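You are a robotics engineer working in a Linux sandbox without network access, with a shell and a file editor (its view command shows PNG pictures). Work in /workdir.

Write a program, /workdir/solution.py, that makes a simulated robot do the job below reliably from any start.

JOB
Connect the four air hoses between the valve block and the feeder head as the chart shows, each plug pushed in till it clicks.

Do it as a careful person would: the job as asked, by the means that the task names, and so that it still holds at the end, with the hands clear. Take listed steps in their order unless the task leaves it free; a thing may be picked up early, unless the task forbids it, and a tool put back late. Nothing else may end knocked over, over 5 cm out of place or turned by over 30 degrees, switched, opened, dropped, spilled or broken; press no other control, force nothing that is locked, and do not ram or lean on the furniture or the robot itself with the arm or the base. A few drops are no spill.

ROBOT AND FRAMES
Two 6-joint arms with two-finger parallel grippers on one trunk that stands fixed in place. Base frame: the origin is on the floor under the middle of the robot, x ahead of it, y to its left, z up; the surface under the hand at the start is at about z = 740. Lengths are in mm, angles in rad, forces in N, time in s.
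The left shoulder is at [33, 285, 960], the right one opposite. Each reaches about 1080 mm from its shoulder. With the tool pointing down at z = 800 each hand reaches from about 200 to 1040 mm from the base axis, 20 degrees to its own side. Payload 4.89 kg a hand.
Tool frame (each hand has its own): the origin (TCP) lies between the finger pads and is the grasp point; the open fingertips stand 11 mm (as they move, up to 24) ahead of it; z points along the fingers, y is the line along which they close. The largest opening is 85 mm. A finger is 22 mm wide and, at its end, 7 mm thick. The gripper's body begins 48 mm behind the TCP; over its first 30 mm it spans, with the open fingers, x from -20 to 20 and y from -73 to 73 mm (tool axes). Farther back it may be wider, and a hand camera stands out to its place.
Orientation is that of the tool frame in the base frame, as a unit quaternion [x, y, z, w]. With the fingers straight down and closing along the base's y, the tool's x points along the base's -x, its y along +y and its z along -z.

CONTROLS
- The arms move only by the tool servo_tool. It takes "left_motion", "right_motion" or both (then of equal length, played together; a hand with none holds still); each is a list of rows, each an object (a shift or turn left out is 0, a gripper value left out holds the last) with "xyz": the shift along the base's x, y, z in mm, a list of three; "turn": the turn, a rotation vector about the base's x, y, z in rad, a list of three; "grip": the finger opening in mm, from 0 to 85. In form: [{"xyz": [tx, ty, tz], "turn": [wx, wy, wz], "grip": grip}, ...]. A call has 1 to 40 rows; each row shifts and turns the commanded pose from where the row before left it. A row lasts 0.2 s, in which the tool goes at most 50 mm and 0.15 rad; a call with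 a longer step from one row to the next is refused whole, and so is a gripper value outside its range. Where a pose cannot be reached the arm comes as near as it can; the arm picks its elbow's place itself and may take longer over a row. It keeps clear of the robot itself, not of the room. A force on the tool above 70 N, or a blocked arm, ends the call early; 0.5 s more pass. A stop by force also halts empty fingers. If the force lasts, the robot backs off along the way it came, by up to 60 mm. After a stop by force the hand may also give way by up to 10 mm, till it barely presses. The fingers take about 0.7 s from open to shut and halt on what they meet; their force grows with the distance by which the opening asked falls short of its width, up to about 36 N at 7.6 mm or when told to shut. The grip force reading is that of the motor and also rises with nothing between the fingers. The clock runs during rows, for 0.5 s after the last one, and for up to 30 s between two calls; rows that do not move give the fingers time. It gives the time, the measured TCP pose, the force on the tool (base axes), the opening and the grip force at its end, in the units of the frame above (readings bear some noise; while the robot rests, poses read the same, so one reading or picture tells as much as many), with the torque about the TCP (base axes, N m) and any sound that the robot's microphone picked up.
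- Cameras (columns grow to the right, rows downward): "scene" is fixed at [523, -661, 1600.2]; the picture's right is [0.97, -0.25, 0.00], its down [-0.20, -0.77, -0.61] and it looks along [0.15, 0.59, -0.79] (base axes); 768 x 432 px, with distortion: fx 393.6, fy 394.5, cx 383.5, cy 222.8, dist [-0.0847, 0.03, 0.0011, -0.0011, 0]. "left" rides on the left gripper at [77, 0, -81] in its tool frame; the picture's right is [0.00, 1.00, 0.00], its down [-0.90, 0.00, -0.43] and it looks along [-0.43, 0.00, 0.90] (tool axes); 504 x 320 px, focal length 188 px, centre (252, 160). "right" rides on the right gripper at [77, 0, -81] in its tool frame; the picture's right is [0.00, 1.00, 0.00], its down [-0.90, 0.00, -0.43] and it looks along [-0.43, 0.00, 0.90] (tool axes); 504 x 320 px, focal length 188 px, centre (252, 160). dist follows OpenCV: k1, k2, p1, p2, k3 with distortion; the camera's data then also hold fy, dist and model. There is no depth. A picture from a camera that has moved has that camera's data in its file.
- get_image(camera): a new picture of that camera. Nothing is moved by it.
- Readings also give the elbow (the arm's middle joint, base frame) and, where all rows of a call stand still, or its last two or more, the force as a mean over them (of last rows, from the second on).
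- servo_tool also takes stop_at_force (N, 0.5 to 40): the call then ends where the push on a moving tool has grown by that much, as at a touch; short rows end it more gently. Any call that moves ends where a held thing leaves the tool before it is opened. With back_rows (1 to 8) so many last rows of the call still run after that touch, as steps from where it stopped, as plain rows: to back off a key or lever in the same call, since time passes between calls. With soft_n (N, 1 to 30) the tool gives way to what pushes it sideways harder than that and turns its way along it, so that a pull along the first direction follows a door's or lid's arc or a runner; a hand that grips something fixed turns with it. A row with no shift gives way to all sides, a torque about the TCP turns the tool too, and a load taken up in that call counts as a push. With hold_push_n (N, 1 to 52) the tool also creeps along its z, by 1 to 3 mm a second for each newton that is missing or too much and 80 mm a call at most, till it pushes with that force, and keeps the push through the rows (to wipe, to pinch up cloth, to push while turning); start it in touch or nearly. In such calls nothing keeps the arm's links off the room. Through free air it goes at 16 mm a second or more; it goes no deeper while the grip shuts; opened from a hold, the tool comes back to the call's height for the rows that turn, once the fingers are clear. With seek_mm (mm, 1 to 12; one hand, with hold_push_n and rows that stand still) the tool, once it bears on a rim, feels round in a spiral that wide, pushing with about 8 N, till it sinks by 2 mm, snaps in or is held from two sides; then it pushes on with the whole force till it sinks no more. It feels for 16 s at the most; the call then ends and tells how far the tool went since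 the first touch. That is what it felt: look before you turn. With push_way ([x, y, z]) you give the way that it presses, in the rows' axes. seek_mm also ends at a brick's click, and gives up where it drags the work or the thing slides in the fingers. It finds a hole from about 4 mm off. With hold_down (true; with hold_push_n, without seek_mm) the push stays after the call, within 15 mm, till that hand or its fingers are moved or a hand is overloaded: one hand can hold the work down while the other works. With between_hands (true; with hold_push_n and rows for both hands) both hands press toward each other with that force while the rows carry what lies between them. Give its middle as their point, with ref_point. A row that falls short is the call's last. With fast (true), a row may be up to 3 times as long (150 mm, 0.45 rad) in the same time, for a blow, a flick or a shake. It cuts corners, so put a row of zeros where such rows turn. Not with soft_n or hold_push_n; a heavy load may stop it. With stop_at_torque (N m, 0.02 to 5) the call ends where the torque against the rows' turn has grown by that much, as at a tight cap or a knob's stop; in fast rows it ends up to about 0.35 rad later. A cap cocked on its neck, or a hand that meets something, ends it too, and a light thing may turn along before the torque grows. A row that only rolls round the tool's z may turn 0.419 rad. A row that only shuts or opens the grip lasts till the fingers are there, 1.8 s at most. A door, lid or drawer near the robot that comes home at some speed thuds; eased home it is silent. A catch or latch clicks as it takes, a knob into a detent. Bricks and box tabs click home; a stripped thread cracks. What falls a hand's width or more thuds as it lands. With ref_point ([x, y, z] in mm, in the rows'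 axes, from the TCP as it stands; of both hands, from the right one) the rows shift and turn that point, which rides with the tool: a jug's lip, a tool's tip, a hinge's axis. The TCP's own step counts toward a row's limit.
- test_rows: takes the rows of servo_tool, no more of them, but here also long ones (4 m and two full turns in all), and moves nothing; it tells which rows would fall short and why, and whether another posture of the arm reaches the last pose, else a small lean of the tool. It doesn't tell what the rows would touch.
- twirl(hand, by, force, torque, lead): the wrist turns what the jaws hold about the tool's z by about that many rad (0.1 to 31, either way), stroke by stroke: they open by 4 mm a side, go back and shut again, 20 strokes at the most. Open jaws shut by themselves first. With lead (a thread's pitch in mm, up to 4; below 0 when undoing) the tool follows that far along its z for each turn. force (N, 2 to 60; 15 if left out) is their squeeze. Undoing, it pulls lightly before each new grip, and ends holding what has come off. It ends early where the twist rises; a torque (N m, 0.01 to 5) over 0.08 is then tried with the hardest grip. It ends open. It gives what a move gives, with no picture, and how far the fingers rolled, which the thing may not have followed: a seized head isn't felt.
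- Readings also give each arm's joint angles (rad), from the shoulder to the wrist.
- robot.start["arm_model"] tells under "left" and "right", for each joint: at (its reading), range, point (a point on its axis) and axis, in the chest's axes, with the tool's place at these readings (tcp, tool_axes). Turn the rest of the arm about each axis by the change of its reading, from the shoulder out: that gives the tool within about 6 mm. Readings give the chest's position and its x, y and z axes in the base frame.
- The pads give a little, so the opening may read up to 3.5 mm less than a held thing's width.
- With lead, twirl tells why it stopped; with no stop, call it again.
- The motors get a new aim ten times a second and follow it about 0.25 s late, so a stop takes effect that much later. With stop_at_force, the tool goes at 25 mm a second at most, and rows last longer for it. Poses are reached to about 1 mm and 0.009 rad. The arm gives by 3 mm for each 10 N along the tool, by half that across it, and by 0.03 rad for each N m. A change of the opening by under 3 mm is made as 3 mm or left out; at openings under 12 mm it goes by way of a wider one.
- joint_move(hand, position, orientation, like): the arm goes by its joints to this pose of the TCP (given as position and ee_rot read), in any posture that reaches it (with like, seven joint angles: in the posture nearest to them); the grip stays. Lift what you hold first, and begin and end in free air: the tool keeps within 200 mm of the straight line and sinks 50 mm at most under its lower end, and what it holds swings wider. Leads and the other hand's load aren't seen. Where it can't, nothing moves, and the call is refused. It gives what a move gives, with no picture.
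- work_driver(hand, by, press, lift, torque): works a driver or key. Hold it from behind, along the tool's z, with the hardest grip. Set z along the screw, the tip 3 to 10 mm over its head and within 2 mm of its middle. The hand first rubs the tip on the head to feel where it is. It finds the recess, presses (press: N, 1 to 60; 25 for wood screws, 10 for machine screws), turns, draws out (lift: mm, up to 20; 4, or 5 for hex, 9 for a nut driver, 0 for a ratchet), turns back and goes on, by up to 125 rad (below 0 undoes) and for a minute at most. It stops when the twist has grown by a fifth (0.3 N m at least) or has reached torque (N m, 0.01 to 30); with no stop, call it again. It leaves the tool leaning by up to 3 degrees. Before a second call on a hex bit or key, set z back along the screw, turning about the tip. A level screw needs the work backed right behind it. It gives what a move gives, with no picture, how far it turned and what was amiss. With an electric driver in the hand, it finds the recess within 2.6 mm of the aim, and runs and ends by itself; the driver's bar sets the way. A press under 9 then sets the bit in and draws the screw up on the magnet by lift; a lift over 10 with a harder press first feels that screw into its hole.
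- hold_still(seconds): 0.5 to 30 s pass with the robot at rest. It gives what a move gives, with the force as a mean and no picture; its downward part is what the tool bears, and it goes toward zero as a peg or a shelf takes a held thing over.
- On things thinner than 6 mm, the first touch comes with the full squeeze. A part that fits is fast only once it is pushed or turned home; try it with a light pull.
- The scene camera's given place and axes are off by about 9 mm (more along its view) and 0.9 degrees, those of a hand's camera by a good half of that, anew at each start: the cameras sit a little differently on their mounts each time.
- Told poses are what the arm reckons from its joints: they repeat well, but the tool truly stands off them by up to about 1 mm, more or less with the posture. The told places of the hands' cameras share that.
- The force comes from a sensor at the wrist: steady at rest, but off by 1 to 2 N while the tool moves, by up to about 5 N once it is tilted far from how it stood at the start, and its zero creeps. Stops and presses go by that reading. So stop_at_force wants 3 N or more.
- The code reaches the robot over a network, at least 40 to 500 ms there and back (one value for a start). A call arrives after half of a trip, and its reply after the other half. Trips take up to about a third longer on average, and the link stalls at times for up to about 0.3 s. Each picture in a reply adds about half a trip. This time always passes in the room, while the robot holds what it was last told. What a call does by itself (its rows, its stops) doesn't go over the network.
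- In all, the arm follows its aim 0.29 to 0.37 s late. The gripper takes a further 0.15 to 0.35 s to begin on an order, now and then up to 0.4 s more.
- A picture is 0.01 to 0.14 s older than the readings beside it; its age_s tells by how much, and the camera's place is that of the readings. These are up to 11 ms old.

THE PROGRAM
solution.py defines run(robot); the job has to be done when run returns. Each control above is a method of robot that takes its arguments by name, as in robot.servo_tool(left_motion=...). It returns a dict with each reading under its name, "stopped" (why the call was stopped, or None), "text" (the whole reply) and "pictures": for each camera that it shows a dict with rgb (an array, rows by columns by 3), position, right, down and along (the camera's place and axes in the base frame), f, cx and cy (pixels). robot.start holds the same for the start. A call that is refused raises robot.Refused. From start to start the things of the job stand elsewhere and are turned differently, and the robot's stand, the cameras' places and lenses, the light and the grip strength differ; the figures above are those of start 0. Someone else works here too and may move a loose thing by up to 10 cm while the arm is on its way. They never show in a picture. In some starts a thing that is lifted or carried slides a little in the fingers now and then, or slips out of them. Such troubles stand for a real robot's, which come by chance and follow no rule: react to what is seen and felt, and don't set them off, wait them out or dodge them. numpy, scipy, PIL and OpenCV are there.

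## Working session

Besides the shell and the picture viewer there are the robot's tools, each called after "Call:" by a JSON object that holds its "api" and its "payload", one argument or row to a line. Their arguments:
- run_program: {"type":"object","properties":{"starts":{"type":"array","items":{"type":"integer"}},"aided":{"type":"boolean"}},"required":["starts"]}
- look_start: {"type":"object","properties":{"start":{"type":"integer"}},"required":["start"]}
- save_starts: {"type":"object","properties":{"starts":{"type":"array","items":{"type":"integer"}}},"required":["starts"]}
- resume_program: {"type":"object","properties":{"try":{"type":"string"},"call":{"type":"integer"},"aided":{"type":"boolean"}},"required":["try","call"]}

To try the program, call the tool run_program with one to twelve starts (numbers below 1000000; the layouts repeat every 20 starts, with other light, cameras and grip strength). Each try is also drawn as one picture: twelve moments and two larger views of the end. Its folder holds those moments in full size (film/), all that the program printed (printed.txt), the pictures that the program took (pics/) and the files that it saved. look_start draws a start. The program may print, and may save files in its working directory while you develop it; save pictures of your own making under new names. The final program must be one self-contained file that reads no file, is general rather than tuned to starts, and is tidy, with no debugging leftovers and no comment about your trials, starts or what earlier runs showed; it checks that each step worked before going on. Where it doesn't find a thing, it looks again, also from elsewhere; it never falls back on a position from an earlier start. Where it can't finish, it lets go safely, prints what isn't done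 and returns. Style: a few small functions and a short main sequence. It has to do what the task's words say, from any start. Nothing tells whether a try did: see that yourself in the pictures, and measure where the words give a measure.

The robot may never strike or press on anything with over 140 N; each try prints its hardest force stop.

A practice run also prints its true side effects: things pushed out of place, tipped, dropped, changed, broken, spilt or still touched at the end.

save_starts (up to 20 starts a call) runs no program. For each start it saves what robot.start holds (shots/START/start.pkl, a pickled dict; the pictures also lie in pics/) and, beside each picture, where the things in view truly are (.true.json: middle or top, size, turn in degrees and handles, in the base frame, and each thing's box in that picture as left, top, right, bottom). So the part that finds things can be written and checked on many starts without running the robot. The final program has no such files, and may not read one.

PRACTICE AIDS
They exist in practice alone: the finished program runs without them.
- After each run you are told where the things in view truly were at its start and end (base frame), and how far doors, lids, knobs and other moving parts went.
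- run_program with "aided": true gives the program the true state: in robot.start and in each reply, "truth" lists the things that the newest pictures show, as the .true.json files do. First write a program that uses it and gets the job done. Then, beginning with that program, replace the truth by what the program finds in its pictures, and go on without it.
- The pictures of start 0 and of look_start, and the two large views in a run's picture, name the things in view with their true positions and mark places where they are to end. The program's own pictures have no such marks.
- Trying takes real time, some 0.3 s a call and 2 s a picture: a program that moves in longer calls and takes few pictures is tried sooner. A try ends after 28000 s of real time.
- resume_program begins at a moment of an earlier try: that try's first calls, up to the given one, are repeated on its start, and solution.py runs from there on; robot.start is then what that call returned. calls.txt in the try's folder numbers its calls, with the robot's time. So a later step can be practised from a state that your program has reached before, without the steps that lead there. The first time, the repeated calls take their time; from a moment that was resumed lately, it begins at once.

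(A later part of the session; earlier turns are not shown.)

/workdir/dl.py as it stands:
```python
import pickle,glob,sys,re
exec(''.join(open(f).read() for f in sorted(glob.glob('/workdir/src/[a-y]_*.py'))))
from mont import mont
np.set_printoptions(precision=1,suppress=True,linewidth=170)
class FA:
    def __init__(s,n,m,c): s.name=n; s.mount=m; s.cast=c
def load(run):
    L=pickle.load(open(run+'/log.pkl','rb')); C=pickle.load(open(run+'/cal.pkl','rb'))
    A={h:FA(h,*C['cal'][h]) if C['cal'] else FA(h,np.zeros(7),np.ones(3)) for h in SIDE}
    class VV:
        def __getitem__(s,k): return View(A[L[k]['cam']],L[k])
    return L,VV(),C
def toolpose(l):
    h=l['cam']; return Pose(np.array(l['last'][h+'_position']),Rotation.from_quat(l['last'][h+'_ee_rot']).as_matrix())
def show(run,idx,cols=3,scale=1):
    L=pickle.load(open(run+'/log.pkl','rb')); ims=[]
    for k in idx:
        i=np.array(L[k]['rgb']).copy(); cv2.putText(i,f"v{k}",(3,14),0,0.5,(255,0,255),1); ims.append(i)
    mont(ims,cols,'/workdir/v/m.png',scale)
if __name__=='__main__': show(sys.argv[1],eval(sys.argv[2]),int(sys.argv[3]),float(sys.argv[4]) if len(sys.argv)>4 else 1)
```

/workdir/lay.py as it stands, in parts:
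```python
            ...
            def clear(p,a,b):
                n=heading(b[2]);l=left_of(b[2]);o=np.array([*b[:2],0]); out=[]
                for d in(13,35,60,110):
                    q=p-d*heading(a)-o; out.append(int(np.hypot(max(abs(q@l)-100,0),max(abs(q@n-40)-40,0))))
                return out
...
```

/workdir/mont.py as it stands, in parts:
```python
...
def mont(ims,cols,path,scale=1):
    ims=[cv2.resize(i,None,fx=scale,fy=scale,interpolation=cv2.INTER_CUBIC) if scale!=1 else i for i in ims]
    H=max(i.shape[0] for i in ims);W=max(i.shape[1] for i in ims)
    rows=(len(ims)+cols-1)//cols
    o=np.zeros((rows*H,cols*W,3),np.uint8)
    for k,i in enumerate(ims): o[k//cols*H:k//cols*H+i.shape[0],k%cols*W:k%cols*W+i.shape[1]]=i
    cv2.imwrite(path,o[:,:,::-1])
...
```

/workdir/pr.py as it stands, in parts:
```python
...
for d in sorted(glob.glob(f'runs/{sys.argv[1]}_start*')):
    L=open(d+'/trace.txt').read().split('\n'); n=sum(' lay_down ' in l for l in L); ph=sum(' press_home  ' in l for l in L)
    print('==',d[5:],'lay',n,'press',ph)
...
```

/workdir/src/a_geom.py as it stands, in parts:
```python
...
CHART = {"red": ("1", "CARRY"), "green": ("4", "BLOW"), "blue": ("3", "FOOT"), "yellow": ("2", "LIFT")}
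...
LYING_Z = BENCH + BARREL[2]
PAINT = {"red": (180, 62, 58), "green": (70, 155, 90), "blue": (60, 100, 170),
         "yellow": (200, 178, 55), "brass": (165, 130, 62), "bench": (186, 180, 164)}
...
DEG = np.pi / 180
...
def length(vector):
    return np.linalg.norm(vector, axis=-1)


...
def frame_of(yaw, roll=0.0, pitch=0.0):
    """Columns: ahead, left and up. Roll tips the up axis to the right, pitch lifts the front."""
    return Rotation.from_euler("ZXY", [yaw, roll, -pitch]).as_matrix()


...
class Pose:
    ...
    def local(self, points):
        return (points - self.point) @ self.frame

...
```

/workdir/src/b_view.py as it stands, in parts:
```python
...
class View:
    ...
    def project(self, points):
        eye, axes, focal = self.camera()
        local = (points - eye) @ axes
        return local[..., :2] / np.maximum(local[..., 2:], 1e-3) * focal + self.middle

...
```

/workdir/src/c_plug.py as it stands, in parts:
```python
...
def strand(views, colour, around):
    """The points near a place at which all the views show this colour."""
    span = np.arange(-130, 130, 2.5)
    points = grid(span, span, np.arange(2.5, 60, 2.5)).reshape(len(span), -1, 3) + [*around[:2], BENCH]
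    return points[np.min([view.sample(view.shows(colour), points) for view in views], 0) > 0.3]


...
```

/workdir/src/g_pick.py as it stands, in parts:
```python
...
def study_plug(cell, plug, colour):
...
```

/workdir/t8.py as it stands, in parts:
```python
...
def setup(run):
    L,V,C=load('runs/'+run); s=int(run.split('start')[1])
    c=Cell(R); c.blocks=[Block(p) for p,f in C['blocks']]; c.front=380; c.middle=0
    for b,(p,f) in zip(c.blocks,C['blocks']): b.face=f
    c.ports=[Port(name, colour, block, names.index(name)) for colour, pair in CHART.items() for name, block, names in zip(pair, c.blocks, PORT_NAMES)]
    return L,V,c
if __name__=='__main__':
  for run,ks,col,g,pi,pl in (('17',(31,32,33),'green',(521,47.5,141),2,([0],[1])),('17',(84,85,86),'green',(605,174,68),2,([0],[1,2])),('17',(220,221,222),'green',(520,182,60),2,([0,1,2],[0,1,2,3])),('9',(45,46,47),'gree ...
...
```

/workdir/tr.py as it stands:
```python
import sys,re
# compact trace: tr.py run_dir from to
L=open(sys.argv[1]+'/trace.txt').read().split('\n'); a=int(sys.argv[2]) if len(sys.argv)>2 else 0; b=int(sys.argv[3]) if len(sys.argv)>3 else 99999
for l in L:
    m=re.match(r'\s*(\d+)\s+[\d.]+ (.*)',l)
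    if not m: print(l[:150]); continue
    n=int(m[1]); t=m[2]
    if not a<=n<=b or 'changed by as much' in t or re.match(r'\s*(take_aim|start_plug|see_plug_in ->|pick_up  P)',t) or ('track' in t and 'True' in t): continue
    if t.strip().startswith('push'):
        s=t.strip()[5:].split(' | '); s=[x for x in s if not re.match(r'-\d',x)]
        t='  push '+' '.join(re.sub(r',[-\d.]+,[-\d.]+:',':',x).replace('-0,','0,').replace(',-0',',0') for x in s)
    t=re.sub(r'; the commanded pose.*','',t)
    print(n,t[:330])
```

Call:
{"api": "run_program", "payload": {
  "starts": [103,104,107,108,111,112,113,114,115,116,119,117],
  "aided": true
}}

```text
start 103: the program ran to its end; ended at 4038 s after 2378 calls; force stops 0; side effects: none; picture: runs/015_start103/film.png
truly, at the start (base frame, mm): red hose middle [581.0, 170.0, 746.0]; red plug middle [585.0, 29.0, 747.0], turned 156.0 degrees; red plug middle [493.0, 69.0, 747.0], turned 156.0 degrees; yellow hose middle [600.0, -339.0, 745.0]; yellow plug middle [692.0, -223.0, 748.0], turned -56.0 degrees; yellow plug middle [732.0, -329.0, 747.0], turned -60.0 degrees; blue hose middle [653.0, 264.0, 743.0]; blue plug middle [734.0, 375.0, 747.0], turned -57.0 degrees; blue plug middle [788.0, 291.0, 747.0], turned -57.0 degrees; green hose middle [574.0, -312.0, 745.0]; green plug middle [506.0, -191.0, 747.0], turned 8.0 degrees; green plug middle [606.0, -179.0, 747.0], turned 8.0 degrees; valve block middle [703.0, 98.0, 801.0], turned -72.0 degrees; feeder head middle [782.0, -142.0, 805.0], turned -86.0 degrees
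truly, at the end (base frame, mm): red hose middle [579.0, -19.0, 763.0]; red plug middle [634.0, 147.0, 788.0], turned -71.0 degrees; red plug middle [729.0, -123.0, 788.0], turned -86.0 degrees; yellow hose middle [686.0, -241.0, 760.0]; yellow plug middle [764.0, -378.0, 748.0], turned -167.0 degrees; yellow plug middle [596.0, -350.0, 748.0], turned 167.0 degrees; blue hose middle [602.0, -100.0, 782.0]; blue plug middle [736.0, -214.0, 788.0], turned -87.0 degrees; blue plug middle [664.0, 60.0, 788.0], turned -71.0 degrees; green hose middle [588.0, -106.0, 763.0]; green plug middle [677.0, 16.0, 788.0], turned -71.0 degrees; green plug middle [734.0, -169.0, 788.0], turned -85.0 degrees
39 Not done: yellow hose at 2, yellow hose at LIFT

start 104: the program ran to its end; ended at 4687 s after 2462 calls; force stops 0; side effects: none; picture: runs/015_start104/film.png
truly, at the start (base frame, mm): red hose middle [432.0, 212.0, 743.0]; red plug middle [514.0, 102.0, 747.0], turned -165.0 degrees; red plug middle [418.0, 75.0, 747.0], turned -165.0 degrees; yellow hose middle [669.0, -282.0, 745.0]; yellow plug middle [806.0, -300.0, 747.0], turned -118.0 degrees; yellow plug middle [758.0, -387.0, 747.0], turned -120.0 degrees; blue hose middle [409.0, 402.0, 743.0]; blue plug middle [546.0, 410.0, 747.0], turned -108.0 degrees; blue plug middle [516.0, 316.0, 747.0], turned -108.0 degrees; green hose middle [569.0, -217.0, 745.0]; green plug middle [508.0, -93.0, 747.0], turned 5.0 degrees; green plug middle [607.0, -84.0, 747.0], turned 4.0 degrees; valve block middle [697.0, 132.0, 801.0], turned -93.0 degrees; feeder head middle [734.0, -97.0, 805.0], turned -91.0 degrees; rubber sucker middle [970.0, -375.0, 749.0], turned -90.0 degrees; rubber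 sucker middle [970.0, -445.0, 749.0], turned -90.0 degrees
truly, at the end (base frame, mm): red hose middle [564.0, 52.0, 762.0]; red plug middle [651.0, 204.0, 788.0], turned -92.0 degrees; red plug middle [683.0, -73.0, 787.0], turned -92.0 degrees; yellow hose middle [564.0, -24.0, 760.0]; yellow plug middle [639.0, -132.0, 748.0], turned -153.0 degrees; yellow plug middle [685.0, -27.0, 788.0], turned -91.0 degrees; blue hose middle [566.0, -25.0, 772.0]; blue plug middle [681.0, -165.0, 788.0], turned -92.0 degrees; blue plug middle [645.0, 112.0, 788.0], turned -92.0 degrees; green hose middle [557.0, -3.0, 759.0]; green plug middle [642.0, 67.0, 788.0], turned -93.0 degrees; green plug middle [682.0, -118.0, 788.0], turned -92.0 degrees
33 Not done: yellow hose at 2

start 107: the program ran to its end; ended at 6815 s after 3626 calls; force stops 0; side effects: none; picture: runs/015_start107/film.png
truly, at the start (base frame, mm): red hose middle [594.0, 232.0, 743.0]; red plug middle [561.0, 98.0, 747.0], turned 145.0 degrees; red plug middle [479.0, 156.0, 747.0], turned 145.0 degrees; yellow hose middle [511.0, -303.0, 746.0]; yellow plug middle [644.0, -279.0, 747.0], turned -105.0 degrees; yellow plug middle [626.0, -394.0, 747.0], turned -109.0 degrees; blue hose middle [568.0, 375.0, 743.0]; blue plug middle [700.0, 417.0, 747.0], turned -93.0 degrees; blue plug middle [694.0, 317.0, 747.0], turned -93.0 degrees; green hose middle [469.0, -258.0, 743.0]; green plug middle [446.0, -125.0, 747.0], turned -11.0 degrees; green plug middle [553.0, -141.0, 747.0], turned -18.0 degrees; feeder head middle [688.0, -88.0, 805.0], turned -118.0 degrees; valve block middle [701.0, 155.0, 801.0], turned -98.0 degrees
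truly, at the end (base frame, mm): red hose middle [662.0, 156.0, 762.0]; red plug middle [812.0, 269.0, 747.0], turned -47.0 degrees; red plug middle [654.0, -43.0, 788.0], turned -120.0 degrees; yellow hose middle [765.0, -255.0, 743.0]; yellow plug middle [928.0, -316.0, 748.0], turned -151.0 degrees; yellow plug middle [664.0, -409.0, 748.0], turned 166.0 degrees; blue hose middle [539.0, 25.0, 779.0]; blue plug middle [611.0, -124.0, 788.0], turned -119.0 degrees; blue plug middle [648.0, 139.0, 788.0], turned -96.0 degrees; green hose middle [528.0, -30.0, 752.0]; green plug middle [642.0, 94.0, 788.0], turned -97.0 degrees; green plug middle [599.0, -225.0, 747.0], turned -152.0 degrees
48 Not done: red hose at 1, green hose at BLOW, yellow hose at 2, yellow hose at LIFT

start 108: the program ran to its end; ended at 2926 s after 1565 calls; force stops 0; side effects: air valves tipped; air valves on the floor; air yellow hose a on the floor; air yellow hose b on the floor; air green hose b on the floor; air valves was pushed out of place; picture: runs/015_start108/film.png
truly, at the start (base frame, mm): red hose middle [568.0, 291.0, 743.0]; red plug middle [627.0, 166.0, 747.0], turned -176.0 degrees; red plug middle [527.0, 159.0, 747.0], turned -176.0 degrees; yellow hose middle [744.0, -250.0, 745.0]; yellow plug middle [875.0, -207.0, 747.0], turned -92.0 degrees; yellow plug middle [870.0, -306.0, 747.0], turned -92.0 degrees; blue hose middle [622.0, 520.0, 743.0]; blue plug middle [760.0, 521.0, 747.0], turned -111.0 degrees; blue plug middle [724.0, 427.0, 747.0], turned -111.0 degrees; green hose middle [640.0, -152.0, 745.0]; green plug middle [572.0, -32.0, 747.0], turned 9.0 degrees; green plug middle [671.0, -17.0, 747.0], turned 7.0 degrees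; valve block middle [711.0, 245.0, 801.0], turned -88.0 degrees; feeder head middle [759.0, 19.0, 805.0], turned -83.0 degrees
truly, at the end (base frame, mm): red hose middle [468.0, -91.0, 624.0]; red plug middle [456.0, -72.0, 394.0], turned 75.0 degrees; red plug middle [581.0, -51.0, 787.0], turned -81.0 degrees; yellow hose middle [201.0, 334.0, 4.0]; blue hose middle [473.0, -169.0, 645.0]; blue plug middle [595.0, -142.0, 787.0], turned -81.0 degrees; blue plug middle [474.0, -164.0, 429.0], turned -58.0 degrees; green hose middle [184.0, -40.0, 97.0]
31 Not done: green hose at BLOW, yellow hose at 2, yellow hose at LIFT

start 111: the program ran to its end; ended at 3618 s after 1863 calls; force stops 0; side effects: none; picture: runs/015_start111/film.png
truly, at the start (base frame, mm): red hose middle [588.0, 260.0, 745.0]; red plug middle [640.0, 133.0, 747.0], turned 179.0 degrees; red plug middle [540.0, 130.0, 748.0], turned 177.0 degrees; yellow hose middle [725.0, -200.0, 786.0]; yellow plug middle [842.0, -198.0, 747.0], turned -113.0 degrees; yellow plug middle [801.0, -292.0, 748.0], turned -117.0 degrees; blue hose middle [573.0, 266.0, 745.0]; blue plug middle [657.0, 378.0, 748.0], turned -56.0 degrees; blue plug middle [711.0, 286.0, 748.0], turned -61.0 degrees; green hose middle [560.0, -268.0, 743.0]; green plug middle [507.0, -140.0, 747.0], turned 1.0 degrees; green plug middle [607.0, -138.0, 747.0], turned 1.0 degrees; feeder head middle [715.0, -76.0, 805.0], turned -94.0 degrees; valve block middle [734.0, 151.0, 801.0], turned -94.0 degrees
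truly, at the end (base frame, mm): red hose middle [569.0, 98.0, 763.0]; red plug middle [688.0, 223.0, 788.0], turned -93.0 degrees; red plug middle [666.0, -50.0, 788.0], turned -95.0 degrees; yellow hose middle [856.0, -10.0, 771.0]; yellow plug middle [949.0, -125.0, 748.0], turned -132.0 degrees; blue hose middle [592.0, -2.0, 779.0]; blue plug middle [681.0, 131.0, 788.0], turned -93.0 degrees; blue plug middle [661.0, -142.0, 788.0], turned -94.0 degrees; green hose middle [550.0, 4.0, 762.0]; green plug middle [679.0, 85.0, 788.0], turned -94.0 degrees; green plug middle [664.0, -96.0, 787.0], turned -94.0 degrees
23 Not done: yellow hose at 2, yellow hose at LIFT

start 112: the program ran to its end; ended at 3469 s after 1725 calls; force stops 0; side effects: none; picture: runs/015_start112/film.png
truly, at the start (base frame, mm): red hose middle [576.0, 166.0, 743.0]; red plug middle [614.0, 33.0, 747.0], turned 175.0 degrees; red plug middle [514.0, 42.0, 747.0], turned 175.0 degrees; yellow hose middle [617.0, -429.0, 743.0]; yellow plug middle [699.0, -318.0, 747.0], turned -58.0 degrees; yellow plug middle [752.0, -402.0, 747.0], turned -58.0 degrees; blue hose middle [679.0, 342.0, 743.0]; blue plug middle [796.0, 415.0, 747.0], turned -79.0 degrees; blue plug middle [814.0, 317.0, 747.0], turned -79.0 degrees; green hose middle [556.0, -306.0, 743.0]; green plug middle [510.0, -176.0, 747.0], turned -2.0 degrees; green plug middle [610.0, -179.0, 747.0], turned -2.0 degrees; valve block middle [745.0, 78.0, 801.0], turned -94.0 degrees
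truly, at the end (base frame, mm): red hose middle [604.0, 8.0, 763.0]; red plug middle [700.0, 150.0, 788.0], turned -93.0 degrees; red plug middle [722.0, -125.0, 788.0], turned -87.0 degrees; yellow hose middle [848.0, -414.0, 744.0]; yellow plug middle [926.0, -509.0, 748.0], turned 166.0 degrees; yellow plug middle [818.0, -556.0, 748.0], turned -164.0 degrees; blue hose middle [610.0, -85.0, 781.0]; blue plug middle [728.0, -217.0, 788.0], turned -85.0 degrees; blue plug middle [693.0, 58.0, 788.0], turned -93.0 degrees; green hose middle [588.0, -87.0, 763.0]; green plug middle [690.0, 13.0, 788.0], turned -93.0 degrees; green plug middle [726.0, -171.0, 788.0], turned -86.0 degrees
16 Not done: yellow hose at 2, yellow hose at LIFT

start 113: the program ran to its end; ended at 2935 s after 1641 calls; force stops 0; side effects: none; picture: runs/015_start113/film.png
truly, at the start (base frame, mm): red hose middle [674.0, 221.0, 743.0]; red plug middle [688.0, 92.0, 747.0], turned 163.0 degrees; red plug middle [592.0, 121.0, 747.0], turned 163.0 degrees; yellow hose middle [636.0, -315.0, 743.0]; yellow plug middle [761.0, -258.0, 747.0], turned -87.0 degrees; yellow plug middle [767.0, -358.0, 747.0], turned -87.0 degrees; blue hose middle [601.0, 335.0, 743.0]; blue plug middle [728.0, 389.0, 747.0], turned -88.0 degrees; blue plug middle [731.0, 289.0, 747.0], turned -88.0 degrees; green hose middle [529.0, -96.0, 743.0]; green plug middle [534.0, 42.0, 747.0], turned -23.0 degrees; green plug middle [626.0, 3.0, 747.0], turned -23.0 degrees; valve block middle [816.0, 127.0, 801.0], turned -101.0 degrees; feeder head middle [821.0, -103.0, 805.0], turned -101.0 degrees
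truly, at the end (base frame, mm): red hose middle [673.0, 75.0, 761.0]; red plug middle [777.0, 204.0, 788.0], turned -99.0 degrees; red plug middle [776.0, -70.0, 788.0], turned -102.0 degrees; yellow hose middle [879.0, -330.0, 743.0]; yellow plug middle [1016.0, -423.0, 748.0], turned -141.0 degrees; yellow plug middle [795.0, -469.0, 748.0], turned 169.0 degrees; blue hose middle [660.0, -14.0, 779.0]; blue plug middle [758.0, -161.0, 788.0], turned -100.0 degrees; blue plug middle [761.0, 113.0, 788.0], turned -100.0 degrees; green hose middle [639.0, -13.0, 763.0]; green plug middle [752.0, 68.0, 788.0], turned -100.0 degrees; green plug middle [766.0, -116.0, 788.0], turned -100.0 degrees
13 Not done: yellow hose at 2, yellow hose at LIFT

start 114: the program ran to its end; ended at 5039 s after 3668 calls; force stops 0; side effects: none; picture: runs/015_start114/film.png
truly, at the start (base frame, mm): red hose middle [556.0, 185.0, 746.0]; red plug middle [634.0, 66.0, 747.0], turned -163.0 degrees; red plug middle [543.0, 56.0, 747.0], turned -164.0 degrees; yellow hose middle [720.0, -403.0, 743.0]; yellow plug middle [801.0, -292.0, 747.0], turned -57.0 degrees; yellow plug middle [855.0, -376.0, 747.0], turned -57.0 degrees; blue hose middle [561.0, 324.0, 745.0]; blue plug middle [685.0, 395.0, 747.0], turned -82.0 degrees; blue plug middle [687.0, 299.0, 748.0], turned -75.0 degrees; green hose middle [511.0, -229.0, 743.0]; green plug middle [530.0, -92.0, 747.0], turned -29.0 degrees; green plug middle [617.0, -141.0, 747.0], turned -29.0 degrees; valve block middle [719.0, 97.0, 801.0], turned -88.0 degrees
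truly, at the end (base frame, mm): red hose middle [575.0, 12.0, 768.0]; red plug middle [665.0, 163.0, 788.0], turned -86.0 degrees; red plug middle [700.0, -118.0, 788.0], turned -101.0 degrees; yellow hose middle [931.0, -407.0, 743.0]; yellow plug middle [1029.0, -489.0, 748.0], turned -145.0 degrees; yellow plug middle [1010.0, -507.0, 747.0], turned -126.0 degrees; blue hose middle [514.0, 21.0, 741.0]; blue plug middle [443.0, 6.0, 597.0], turned -20.0 degrees; blue plug middle [668.0, 72.0, 788.0], turned 93.0 degrees; green hose middle [559.0, -71.0, 765.0]; green plug middle [670.0, 26.0, 788.0], turned -87.0 degrees; green plug middle [691.0, -164.0, 788.0], turned -101.0 degrees
53 Not done: blue hose at FOOT, yellow hose at 2, yellow hose at LIFT

start 115: the program ran to its end; ended at 3402 s after 1862 calls; force stops 0; side effects: none; picture: runs/015_start115/film.png
truly, at the start (base frame, mm): red hose middle [471.0, 215.0, 743.0]; red plug middle [568.0, 118.0, 747.0], turned -156.0 degrees; red plug middle [477.0, 77.0, 747.0], turned -156.0 degrees; yellow hose middle [553.0, -339.0, 743.0]; yellow plug middle [670.0, -266.0, 747.0], turned -79.0 degrees; yellow plug middle [689.0, -364.0, 747.0], turned -79.0 degrees; blue hose middle [675.0, 411.0, 743.0]; blue plug middle [809.0, 381.0, 747.0], turned -124.0 degrees; blue plug middle [753.0, 298.0, 747.0], turned -124.0 degrees; green hose middle [552.0, -232.0, 746.0]; green plug middle [490.0, -137.0, 747.0], turned 24.0 degrees; green plug middle [581.0, -96.0, 747.0], turned 24.0 degrees; valve block middle [754.0, 149.0, 801.0], turned -102.0 degrees; feeder head middle [712.0, -78.0, 805.0], turned -92.0 degrees; hose chart middle [940.0, 115.0, 873.0], turned -87.0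 degrees
truly, at the end (base frame, mm): red hose middle [586.0, 102.0, 763.0]; red plug middle [717.0, 226.0, 788.0], turned -101.0 degrees; red plug middle [662.0, -53.0, 788.0], turned -94.0 degrees; yellow hose middle [962.0, -242.0, 743.0]; yellow plug middle [1040.0, -369.0, 747.0], turned -163.0 degrees; yellow plug middle [900.0, -369.0, 748.0], turned 173.0 degrees; blue hose middle [581.0, 10.0, 778.0]; blue plug middle [659.0, -145.0, 788.0], turned -92.0 degrees; blue plug middle [699.0, 136.0, 788.0], turned -101.0 degrees; green hose middle [570.0, 33.0, 763.0]; green plug middle [690.0, 91.0, 788.0], turned -101.0 degrees; green plug middle [661.0, -99.0, 788.0], turned -93.0 degrees
13 Not done: yellow hose at 2, yellow hose at LIFT

start 116: the program did not end by itself; ended at 2514 s after 1688 calls; force stops 0; side effects: none; picture: runs/015_start116/film.png
truly, at the start (base frame, mm): red hose middle [596.0, 55.0, 743.0]; red plug middle [663.0, -73.0, 747.0], turned 176.0 degrees; red plug middle [563.0, -66.0, 747.0], turned 176.0 degrees; yellow hose middle [490.0, -390.0, 743.0]; yellow plug middle [614.0, -329.0, 747.0], turned -85.0 degrees; yellow plug middle [622.0, -429.0, 747.0], turned -85.0 degrees; blue hose middle [566.0, 384.0, 743.0]; blue plug middle [703.0, 400.0, 747.0], turned -105.0 degrees; blue plug middle [678.0, 304.0, 747.0], turned -105.0 degrees; green hose middle [617.0, -293.0, 745.0]; green plug middle [532.0, -205.0, 747.0], turned 35.0 degrees; green plug middle [614.0, -148.0, 747.0], turned 35.0 degrees; feeder head middle [754.0, -145.0, 805.0], turned -100.0 degrees; valve block middle [691.0, 83.0, 801.0], turned -88.0 degrees
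truly, at the end (base frame, mm): red hose middle [557.0, -47.0, 754.0]; red plug middle [622.0, 104.0, 748.0], turned -65.0 degrees; yellow hose middle [579.0, -5.0, 777.0]; yellow plug middle [715.0, -68.0, 788.0], turned -100.0 degrees; yellow plug middle [639.0, 104.0, 788.0], turned -87.0 degrees; blue hose middle [573.0, -80.0, 779.0]; blue plug middle [691.0, -204.0, 788.0], turned -101.0 degrees; blue plug middle [641.0, 58.0, 788.0], turned -87.0 degrees; green hose middle [552.0, -60.0, 765.0]; green plug middle [642.0, 12.0, 787.0], turned -87.0 degrees; green plug middle [700.0, -159.0, 788.0], turned -100.0 degrees
32 Not done: red hose at 1

start 119: the program ran to its end; ended at 2289 s after 1071 calls; force stops 0; side effects: none; picture: runs/015_start119/film.png
truly, at the start (base frame, mm): red hose middle [607.0, 250.0, 743.0]; red plug middle [631.0, 114.0, 747.0], turned 169.0 degrees; red plug middle [532.0, 134.0, 747.0], turned 169.0 degrees; yellow hose middle [523.0, -162.0, 745.0]; yellow plug middle [657.0, -202.0, 747.0], turned -128.0 degrees; yellow plug middle [592.0, -280.0, 748.0], turned -128.0 degrees; blue hose middle [684.0, 349.0, 745.0]; blue plug middle [816.0, 388.0, 747.0], turned -93.0 degrees; blue plug middle [808.0, 298.0, 747.0], turned -93.0 degrees; green hose middle [504.0, -149.0, 746.0]; green plug middle [545.0, -25.0, 748.0], turned -39.0 degrees; green plug middle [604.0, -59.0, 748.0], turned -27.0 degrees; feeder head middle [770.0, -98.0, 805.0], turned -100.0 degrees; valve block middle [773.0, 135.0, 801.0], turned -91.0 degrees
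truly, at the end (base frame, mm): red hose middle [614.0, 75.0, 762.0]; red plug middle [724.0, 205.0, 788.0], turned -91.0 degrees; red plug middle [724.0, -67.0, 788.0], turned -101.0 degrees; yellow hose middle [627.0, 47.0, 781.0]; yellow plug middle [723.0, 159.0, 788.0], turned -92.0 degrees; yellow plug middle [731.0, -22.0, 788.0], turned -100.0 degrees; blue hose middle [624.0, -10.0, 775.0]; blue plug middle [708.0, -157.0, 788.0], turned -101.0 degrees; blue plug middle [721.0, 113.0, 788.0], turned -90.0 degrees; green hose middle [606.0, 19.0, 771.0]; green plug middle [721.0, 67.0, 788.0], turned -92.0 degrees; green plug middle [715.0, -112.0, 788.0], turned -101.0 degrees
3 All four hoses are connected.

start 117: the program ran to its end; ended at 3001 s after 1746 calls; force stops 0; side effects: none; picture: runs/015_start117/film.png
truly, at the start (base frame, mm): red hose middle [560.0, 157.0, 743.0]; red plug middle [583.0, 21.0, 747.0], turned 168.0 degrees; red plug middle [485.0, 41.0, 747.0], turned 168.0 degrees; yellow hose middle [561.0, -275.0, 743.0]; yellow plug middle [693.0, -236.0, 747.0], turned -95.0 degrees; yellow plug middle [685.0, -336.0, 747.0], turned -95.0 degrees; blue hose middle [539.0, 353.0, 743.0]; blue plug middle [662.0, 415.0, 747.0], turned -84.0 degrees; blue plug middle [672.0, 315.0, 747.0], turned -84.0 degrees; green hose middle [522.0, -6.0, 743.0]; green plug middle [480.0, 117.0, 747.0], turned 5.0 degrees; green plug middle [580.0, 126.0, 747.0], turned 5.0 degrees; valve block middle [677.0, 179.0, 801.0], turned -72.0 degrees; feeder head middle [701.0, -45.0, 805.0], turned -93.0 degrees
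truly, at the end (base frame, mm): red hose middle [517.0, 83.0, 762.0]; red plug middle [607.0, 229.0, 788.0], turned -72.0 degrees; red plug middle [651.0, -20.0, 788.0], turned -93.0 degrees; yellow hose middle [548.0, -73.0, 756.0]; yellow plug middle [653.0, 26.0, 788.0], turned -92.0 degrees; yellow plug middle [677.0, -202.0, 748.0], turned -121.0 degrees; blue hose middle [548.0, 3.0, 786.0]; blue plug middle [648.0, -111.0, 788.0], turned -94.0 degrees; blue plug middle [635.0, 141.0, 788.0], turned -71.0 degrees; green hose middle [551.0, 12.0, 767.0]; green plug middle [650.0, 98.0, 788.0], turned -71.0 degrees; green plug middle [650.0, -66.0, 788.0], turned -93.0 degrees
6 Not done: yellow hose at 2
```

```bash
cd /workdir && python3 tr.py runs/015_start113 | awk '/connect  yellow/{f=1} f' | cut -c1-200 | head -60
```

```text
595 connect  yellow
601  fit [v133 v134] P(765.0,-357.7,746.6 y2.9 p-1.5 s0.83) moved[-0.72, -1.19, -0.83] err[0.56, 0.42, -0.41] dy-0.1 truepitch0
601  fit [v133 v134] P(759.3,-257.7,746.4 y3.2 p-2.0 s0.82) moved[-0.5, -1.22, -0.99] err[0.79, 0.38, -0.57] dy0.2 truepitch0
607  fit [v135 v136 v137] P(759.0,-257.7,746.3 y3.4 p-2.0 s0.79) moved[-0.24, -0.0, -0.09] err[0.56, 0.37, -0.66] dy0.4 truepitch0
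607  pick_up   yellow@LIFT
607   plan G(right [163.0, 0.0, 15.0] o30.0 False w85.3) at [2.0, -1.0, 1.0] dyaw 160 hose7
610   fit [v135 v136 v137 v138] P(758.8,-257.3,747.8 y3.7 p-0.2 s0.79) moved[-0.2, 0.4, 1.42] err[0.38, 0.77, 0.75] dy0.7 truepitch0
614   touch_down -> 0.55
615  pick_up -> G(right [163.0, 0.0, 15.0] o30.0 False w14.8)
615  lay_down  right yellow arr
616   free_spot -> P(790.6,-257.1,757.2 y3.7 p-0.2 s0.00)
625  fit [v139 v140] P(765.2,-358.2,747.2 y-1.4 p-1.9 s0.84) moved[0.05, -0.35, -0.15] err[0.74, -0.28, -0.73] dy-0.4 truepitch0
625  fit [v139 v140] P(790.2,-258.7,746.7 y-10.1 p-1.7 s0.83) moved[-0.77, -0.9, -0.7] err[-0.27, -0.14, -0.31] dy-0.1 truepitch0
631  fit [v141 v142 v143] P(790.4,-258.5,745.7 y-10.1 p-2.0 s0.79) moved[0.12, 0.2, -1.04] err[-0.15, 0.06, -1.35] dy-0.1 truepitch0
631  pick_up   yellow@LIFT
631   plan G(right [150.0, 0.0, 15.0] o30.0 False w85.3) at [2.0, -1.0, 2.0] dyaw 160 hose7
634   fit [v141 v142 v143 v144] P(790.0,-258.1,747.6 y-10.0 p-0.1 s0.79) moved[-0.51, 0.3, 1.96] err[-0.65, 0.36, 0.63] dy-0.0 truepitch0
638   touch_down -> 0.45
639  pick_up -> G(right [150.0, 0.0, 15.0] o30.0 False w14.8)
639  lay_down  right yellow arr
640   free_spot -> P(813.9,-281.9,756.9 y-10.0 p-0.1 s0.00)
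649  fit [v145 v146] P(766.1,-359.8,746.8 y-14.5 p-2.4 s0.84) moved[0.74, -0.24, -0.64] err[0.68, -0.22, -1.21] dy-0.5 truepitch0
649  fit [v145 v146] P(814.1,-282.9,746.2 y-25.9 p-2.7 s0.83) moved[-1.41, -0.26, -1.24] err[0.36, 0.13, -0.83] dy0.1 truepitch0
655  fit [v147 v148 v149] P(814.1,-282.9,745.8 y-26.0 p-1.9 s0.79) moved[-0.01, 0.02, -0.34] err[0.33, 0.15, -1.18] dy-0.0 truepitch0
655  pick_up   yellow@LIFT
655   plan G(right [154.0, 0.0, -0.0] o24.0 False w85.3) at [3.0, 0.0, -1.0] dyaw -180 hose7
658   fit [v147 v148 v149 v150] P(813.8,-282.1,746.0 y-25.7 p-4.9 s0.78) moved[-0.64, 0.56, 0.13] err[-0.25, 0.72, -1.06] dy0.3 truepitch0
662   touch_down -> 0.80
663  pick_up -> G(right [154.0, 0.0, -0.0] o24.0 False w14.8)
663  lay_down  right yellow arr
664   free_spot -> P(837.9,-297.8,755.6 y-25.7 p-4.9 s0.00)
673  fit [v151 v152] P(766.6,-360.4,747.0 y-14.2 p-3.1 s0.84) moved[-0.73, 0.83, -0.37] err[0.07, -0.04, -0.97] dy-0.2 truepitch0
673  fit [v151 v152] P(837.1,-298.9,746.5 y-25.0 p-1.6 s0.82) moved[-0.24, 0.46, -0.9] err[0.3, 0.21, -0.49] dy-0.0 truepitch0
679  fit [v153 v154 v155] P(837.0,-298.8,746.4 y-25.0 p-1.6 s0.80) moved[-0.07, 0.02, -0.14] err[0.23, 0.24, -0.63] dy0.0 truepitch0
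679  pick_up   yellow@LIFT
679   plan G(right [155.0, 0.0, 15.0] o24.0 False w84.8) at [3.0, 0.0, 1.0] dyaw -180 hose7
682   fit [v153 v154 v155 v156] P(836.8,-298.2,747.0 y-24.9 p-1.4 s0.79) moved[-0.49, 0.45, 0.59] err[-0.26, 0.69, -0.03] dy0.1 truepitch0
686   touch_down -> 0.85
687  pick_up -> G(right [155.0, 0.0, 15.0] o24.0 False w14.8)
687  lay_down  right yellow arr
688   free_spot -> P(861.0,-281.9,757.1 y-24.9 p-1.4 s0.00)
697  fit [v157 v158] P(773.8,-370.4,747.6 y-24.2 p-3.5 s0.85) moved[0.5, 1.31, 0.24] err[-0.16, 0.57, -0.37] dy-1.2 truepitch0
697  fit [v157 v158] P(859.7,-283.7,746.7 y-23.1 p-1.6 s0.82) moved[0.88, 0.12, -0.69] err[-0.11, 0.33, -0.29] dy-0.1 truepitch0
703  fit [v159 v160 v161] P(859.6,-283.5,746.6 y-23.1 p-1.4 s0.79) moved[-0.16, 0.15, -0.1] err[-0.27, 0.48, -0.39] dy-0.1 truepitch0
703  pick_up   yellow@LIFT
703   plan G(right [157.0, 0.0, 15.0] o24.0 False w85.3) at [3.0, -0.0, 1.0] dyaw -180 hose7
707   fit [v159 v160 v161 v162] P(859.5,-282.8,746.8 y-23.0 p-1.6 s0.78) moved[-0.36, 0.55, 0.21] err[-0.63, 1.03, -0.18] dy-0.0 truepitch0
711   touch_down -> 0.95
712  pick_up -> G(right [157.0, 0.0, 15.0] o24.0 False w14.8)
712  lay_down  right yellow arr
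713   free_spot -> P(883.8,-266.8,756.5 y-23.0 p-1.6 s0.00)
719   !! lay_down: the right hand fell short of its goal
719  PRINT yellow hose: the right hand fell short of its goal
719  let_go  yellow
721   PRINT the right hand fell short of its goal
723   PRINT the right hand fell short of its goal
725   !! inspect: the right hand fell short of its goal
725  !! connect: the right hand fell short of its goal
725 PRINT the right hand fell short of its goal
725 connect  red
```

```bash
cd /workdir && for s in 103 104 107 108 111 112 113 114 115 116 117 119; do echo "== $s"; python3 tr.py runs/015_start$s | awk '/connect  /{if(l)print l; l=$1" "$3":"} /plan G/{l=l" "(($0~/True/)?"T":"f")} /lay_down/{l=l"L"} /press_home  /{l=l"P"} /PRINT/{l=l"!"} END{print l}' | head -5 | cut -c1-120; done
```

```text
== 103
28 red: T T
119 green: T fL f f! fL fL fL f f! f! fL! f! f! f!
573 blue: fL TP T
723 yellow: fL fL fL fL f fL fL fL fL fL fL fL f! f!
1113 red:
== 104
28 red: T! T fL fL fL fL fL fL fL fL fL fL fL fL
401 green: T f! f! fL fL fL T! T
661 blue: T T
751 yellow: fL T! fL T! fL fL fL fL fL fL fL! f! fL
1171 red: f! f! fL fL f! fL fL fL fL fL T! fL fL fL
== 107
28 red: TP fL fL fL fL fL fL fL fL fL fL fL fL
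394 green: T fL fL fL fL fL fL fL fL fL fL fL fL fL
752 blue: TP T
876 yellow: fL fL fL fL fL fL fL fL fL fL fLL! fL fL f
1293 red: T! TL fL fL fL fL fL fL fL fL fL fL fL fL
== 108
28 red: T fL fL fL fL fL fL fL fL fL fL fL fL fL
390 green: fL T!!!!!!!!!!!!
768 blue: T T
862 yellow:!!!!!!!!!!!!!!
1220 red: fL fL fL fL T
== 111
28 red: T fL T
142 green: T fL fL fL T
306 blue: T fL fL TP
486 yellow: fLL!! fLL! fL fL fL fL fL fL fLL! fL fL fL fL fL
915 red:
== 112
28 red: TP T
154 green: TP fL fL fL fL fL TP
436 blue: T T
526 yellow: fL fL fL fL fL fL fL fL fL fLL!!! fL fL fL fL
903 red:
== 113
28 red: T fL fL fL fL fL fL fL fL fL fL fL T
382 green: T fL T
495 blue: T T
595 yellow: fL fL fL fL fLL!!!!
725 red:
== 114
28 red: T fL T
145 green: T T
237 blue: T T!L!!!!!!!!!!!!
978 yellow: fL fL fL fL fL fL fLL! fL fL fL fL fL fL fL
1359 red:
== 115
28 red: TP T
152 green: T T
246 blue: fL T T
366 yellow: fL fL fL fL fL fL fL fLL!!! fL fL fL fL fL fL
754 red:
== 116
28 red: TP fL fL fL fL fL fL fL fL fL fL fL fL
397 green: T!L fL T T
653 blue: T! T fL T
815 yellow: T T! TP
987 red:!!!!!!!!!!!!!!
== 117
28 red: fL fL T fL fL fL T
242 green: TL T fL fL f! f! fL TP
549 blue: T T
643 yellow: fL T fL fL fL fL fL fL fL fL fL fL fL fL
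1021 red:
== 119
28 red: T T
121 green: fL T! fL TP f! fL T
384 blue: T T
479 yellow: fL fL fL fL fL fL TL T fL fL fL fL fL fL
861 red:
```

```bash
cd /workdir && cat > t11.py <<'E'
from t8 import *
import matplotlib; matplotlib.use('Agg'); import matplotlib.pyplot as plt
cases=[('015_start113',(135,136,137),'yellow',(759,-257.7,3)),]
import re
def studies(run):
    out=[];col=None
    T=open('runs/'+run+'/trace.txt').read().split('\n')
    for i,l in enumerate(T):
        m=re.search(r'fit \[v(\d+) v(\d+) v(\d+)\] P\(([-\d.]+),([-\d.]+),[-\d.]+ y([-\d.]+)',l)
        if m and i+1<len(T) and 'pick_up' in T[i+1]:
            c,n=re.search(r'(\w+)@(\w+)',T[i+1]).groups(); out.append((run,tuple(map(int,m.groups()[:3])),c,tuple(map(float,m.groups()[3:])),n,'True' in T[i+2]))
    return out
if __name__=='__main__':
  cases=[[s for s in studies('015_start113') if s[2]=='yellow'][0],studies('015_start113')[1],studies('015_start107')[2],[s for s in studies('015_start112') if s[2]=='green'][1]]
  fig,ax=plt.subplots(3,4,figsize=(16,10))
  for j,(run,ks,col,g,n,tr) in enumerate(cases):
    L,V,c=setup(run); vs=[V[k] for k in ks]; dl.look_down=lambda *a:vs
    st=study_plug(c,Pose(np.array([*g[:2],LYING_Z]),frame_of(g[2]*DEG)),col); p=st.plug
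    for name in CHART:
        q=p.local(strand(vs,name,p.point)); q=q[length(q[:,:2])<70]
        ax[0,j].plot(q[:,0],q[:,1],'.',color=name,ms=2,alpha=.3); ax[1,j].plot(q[:,0],q[:,2],'.',color=name,ms=2,alpha=.3)
    q=p.local(st.others); q=q[length(q[:,:2])<70]; ax[0,j].plot(q[:,0],q[:,1],'k.',ms=1); ax[1,j].plot(q[:,0],q[:,2],'k.',ms=1); ax[0,j].set_aspect(1); ax[0,j].set_facecolor('0.7'); ax[1,j].set_facecolor('0.7')
    u,w=vs[0].project(p.point).astype(int); ax[2,j].imshow(np.array(vs[0].picture['rgb'])[max(w-60,0):w+60,max(u-80,0):u+80]); ax[2,j].set_title(f'{run} {ks}')
  plt.tight_layout(); plt.savefig('v/m.png',dpi=80)
E
python3 t11.py
```

```text
Traceback (most recent call last):
  File "/workdir/t11.py", line 2, in <module>
    import matplotlib; matplotlib.use('Agg'); import matplotlib.pyplot as plt
    ^^^^^^^^^^^^^^^^^
ModuleNotFoundError: No module named 'matplotlib'
```

View /workdir/v/m.png

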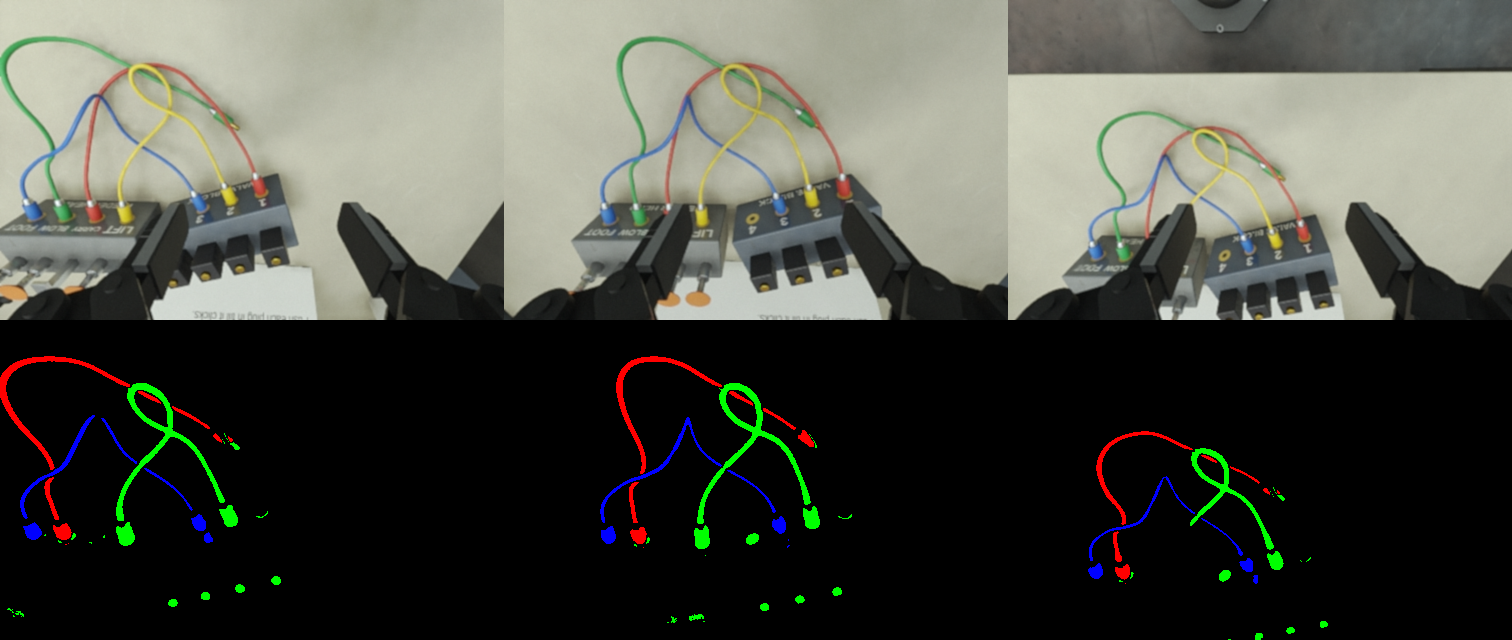

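```bash
cd /workdir && cat > t11.py <<'E'
from t8 import *
import re
def studies(run):
    out=[];col=None
    T=open('runs/'+run+'/trace.txt').read().split('\n')
    for i,l in enumerate(T):
        m=re.search(r'fit \[v(\d+) v(\d+) v(\d+)\] P\(([-\d.]+),([-\d.]+),[-\d.]+ y([-\d.]+)',l)
        if m and i+2<len(T) and 'pick_up' in T[i+1]:
            c,n=re.search(r'(\w+)@(\w+)',T[i+1]).groups(); out.append((run,tuple(map(int,m.groups()[:3])),c,tuple(map(float,m.groups()[3:])),n,'True' in T[i+2]))
    return out
_c={}
def redo(case):
    run,ks,col,g,n,tr=case
    if run not in _c: _c.clear(); _c[run]=setup(run)
    L,V,c=_c[run]; vs=[V[k] for k in ks]; dl.look_down=lambda *a:vs; c.tried=[]
    return c,vs,study_plug(c,Pose(np.array([*g[:2],LYING_Z]),frame_of(g[2]*DEG)),col)
def draw(cases):
  ims=[]
  for case in cases:
    c,vs,st=redo(case); p=st.plug; im=np.full((560,300,3),150,np.uint8)
    def dots(q,col,r):
        q=p.local(q); q=q[length(q[:,:2])<58]
        for x,y,z in q:
            cv2.circle(im,(int(150+2.5*x),int(110-2.5*y)),r,col,-1) if abs(y)<42 else 0; cv2.circle(im,(int(150+2.5*x),int(340-2*z)),r,col,-1)
    for name in CHART: dots(strand(vs,name,p.point),PAINT[name],2)
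    dots(st.others,(0,0,0),1)
    u,w=vs[0].project(p.point).astype(int); t=np.array(vs[0].picture['rgb'])[max(w-40,0):w+40,max(u-60,0):u+60]; im[360:]=cv2.resize(t,(300,200))
    cv2.putText(im,f'{case[0][9:]} {case[1][0]}',(3,14),0,0.5,(255,0,255),1); ims.append(im)
  mont(ims,5,'v/m.png',1)
if __name__=='__main__':
  draw([[s for s in studies('015_start113') if s[2]=='yellow'][0],studies('015_start113')[1],studies('015_start107')[2],[s for s in studies('015_start112') if s[2]=='green'][1],studies('015_start108')[2]])
E
python3 t11.py
```

```text
(no output)
```

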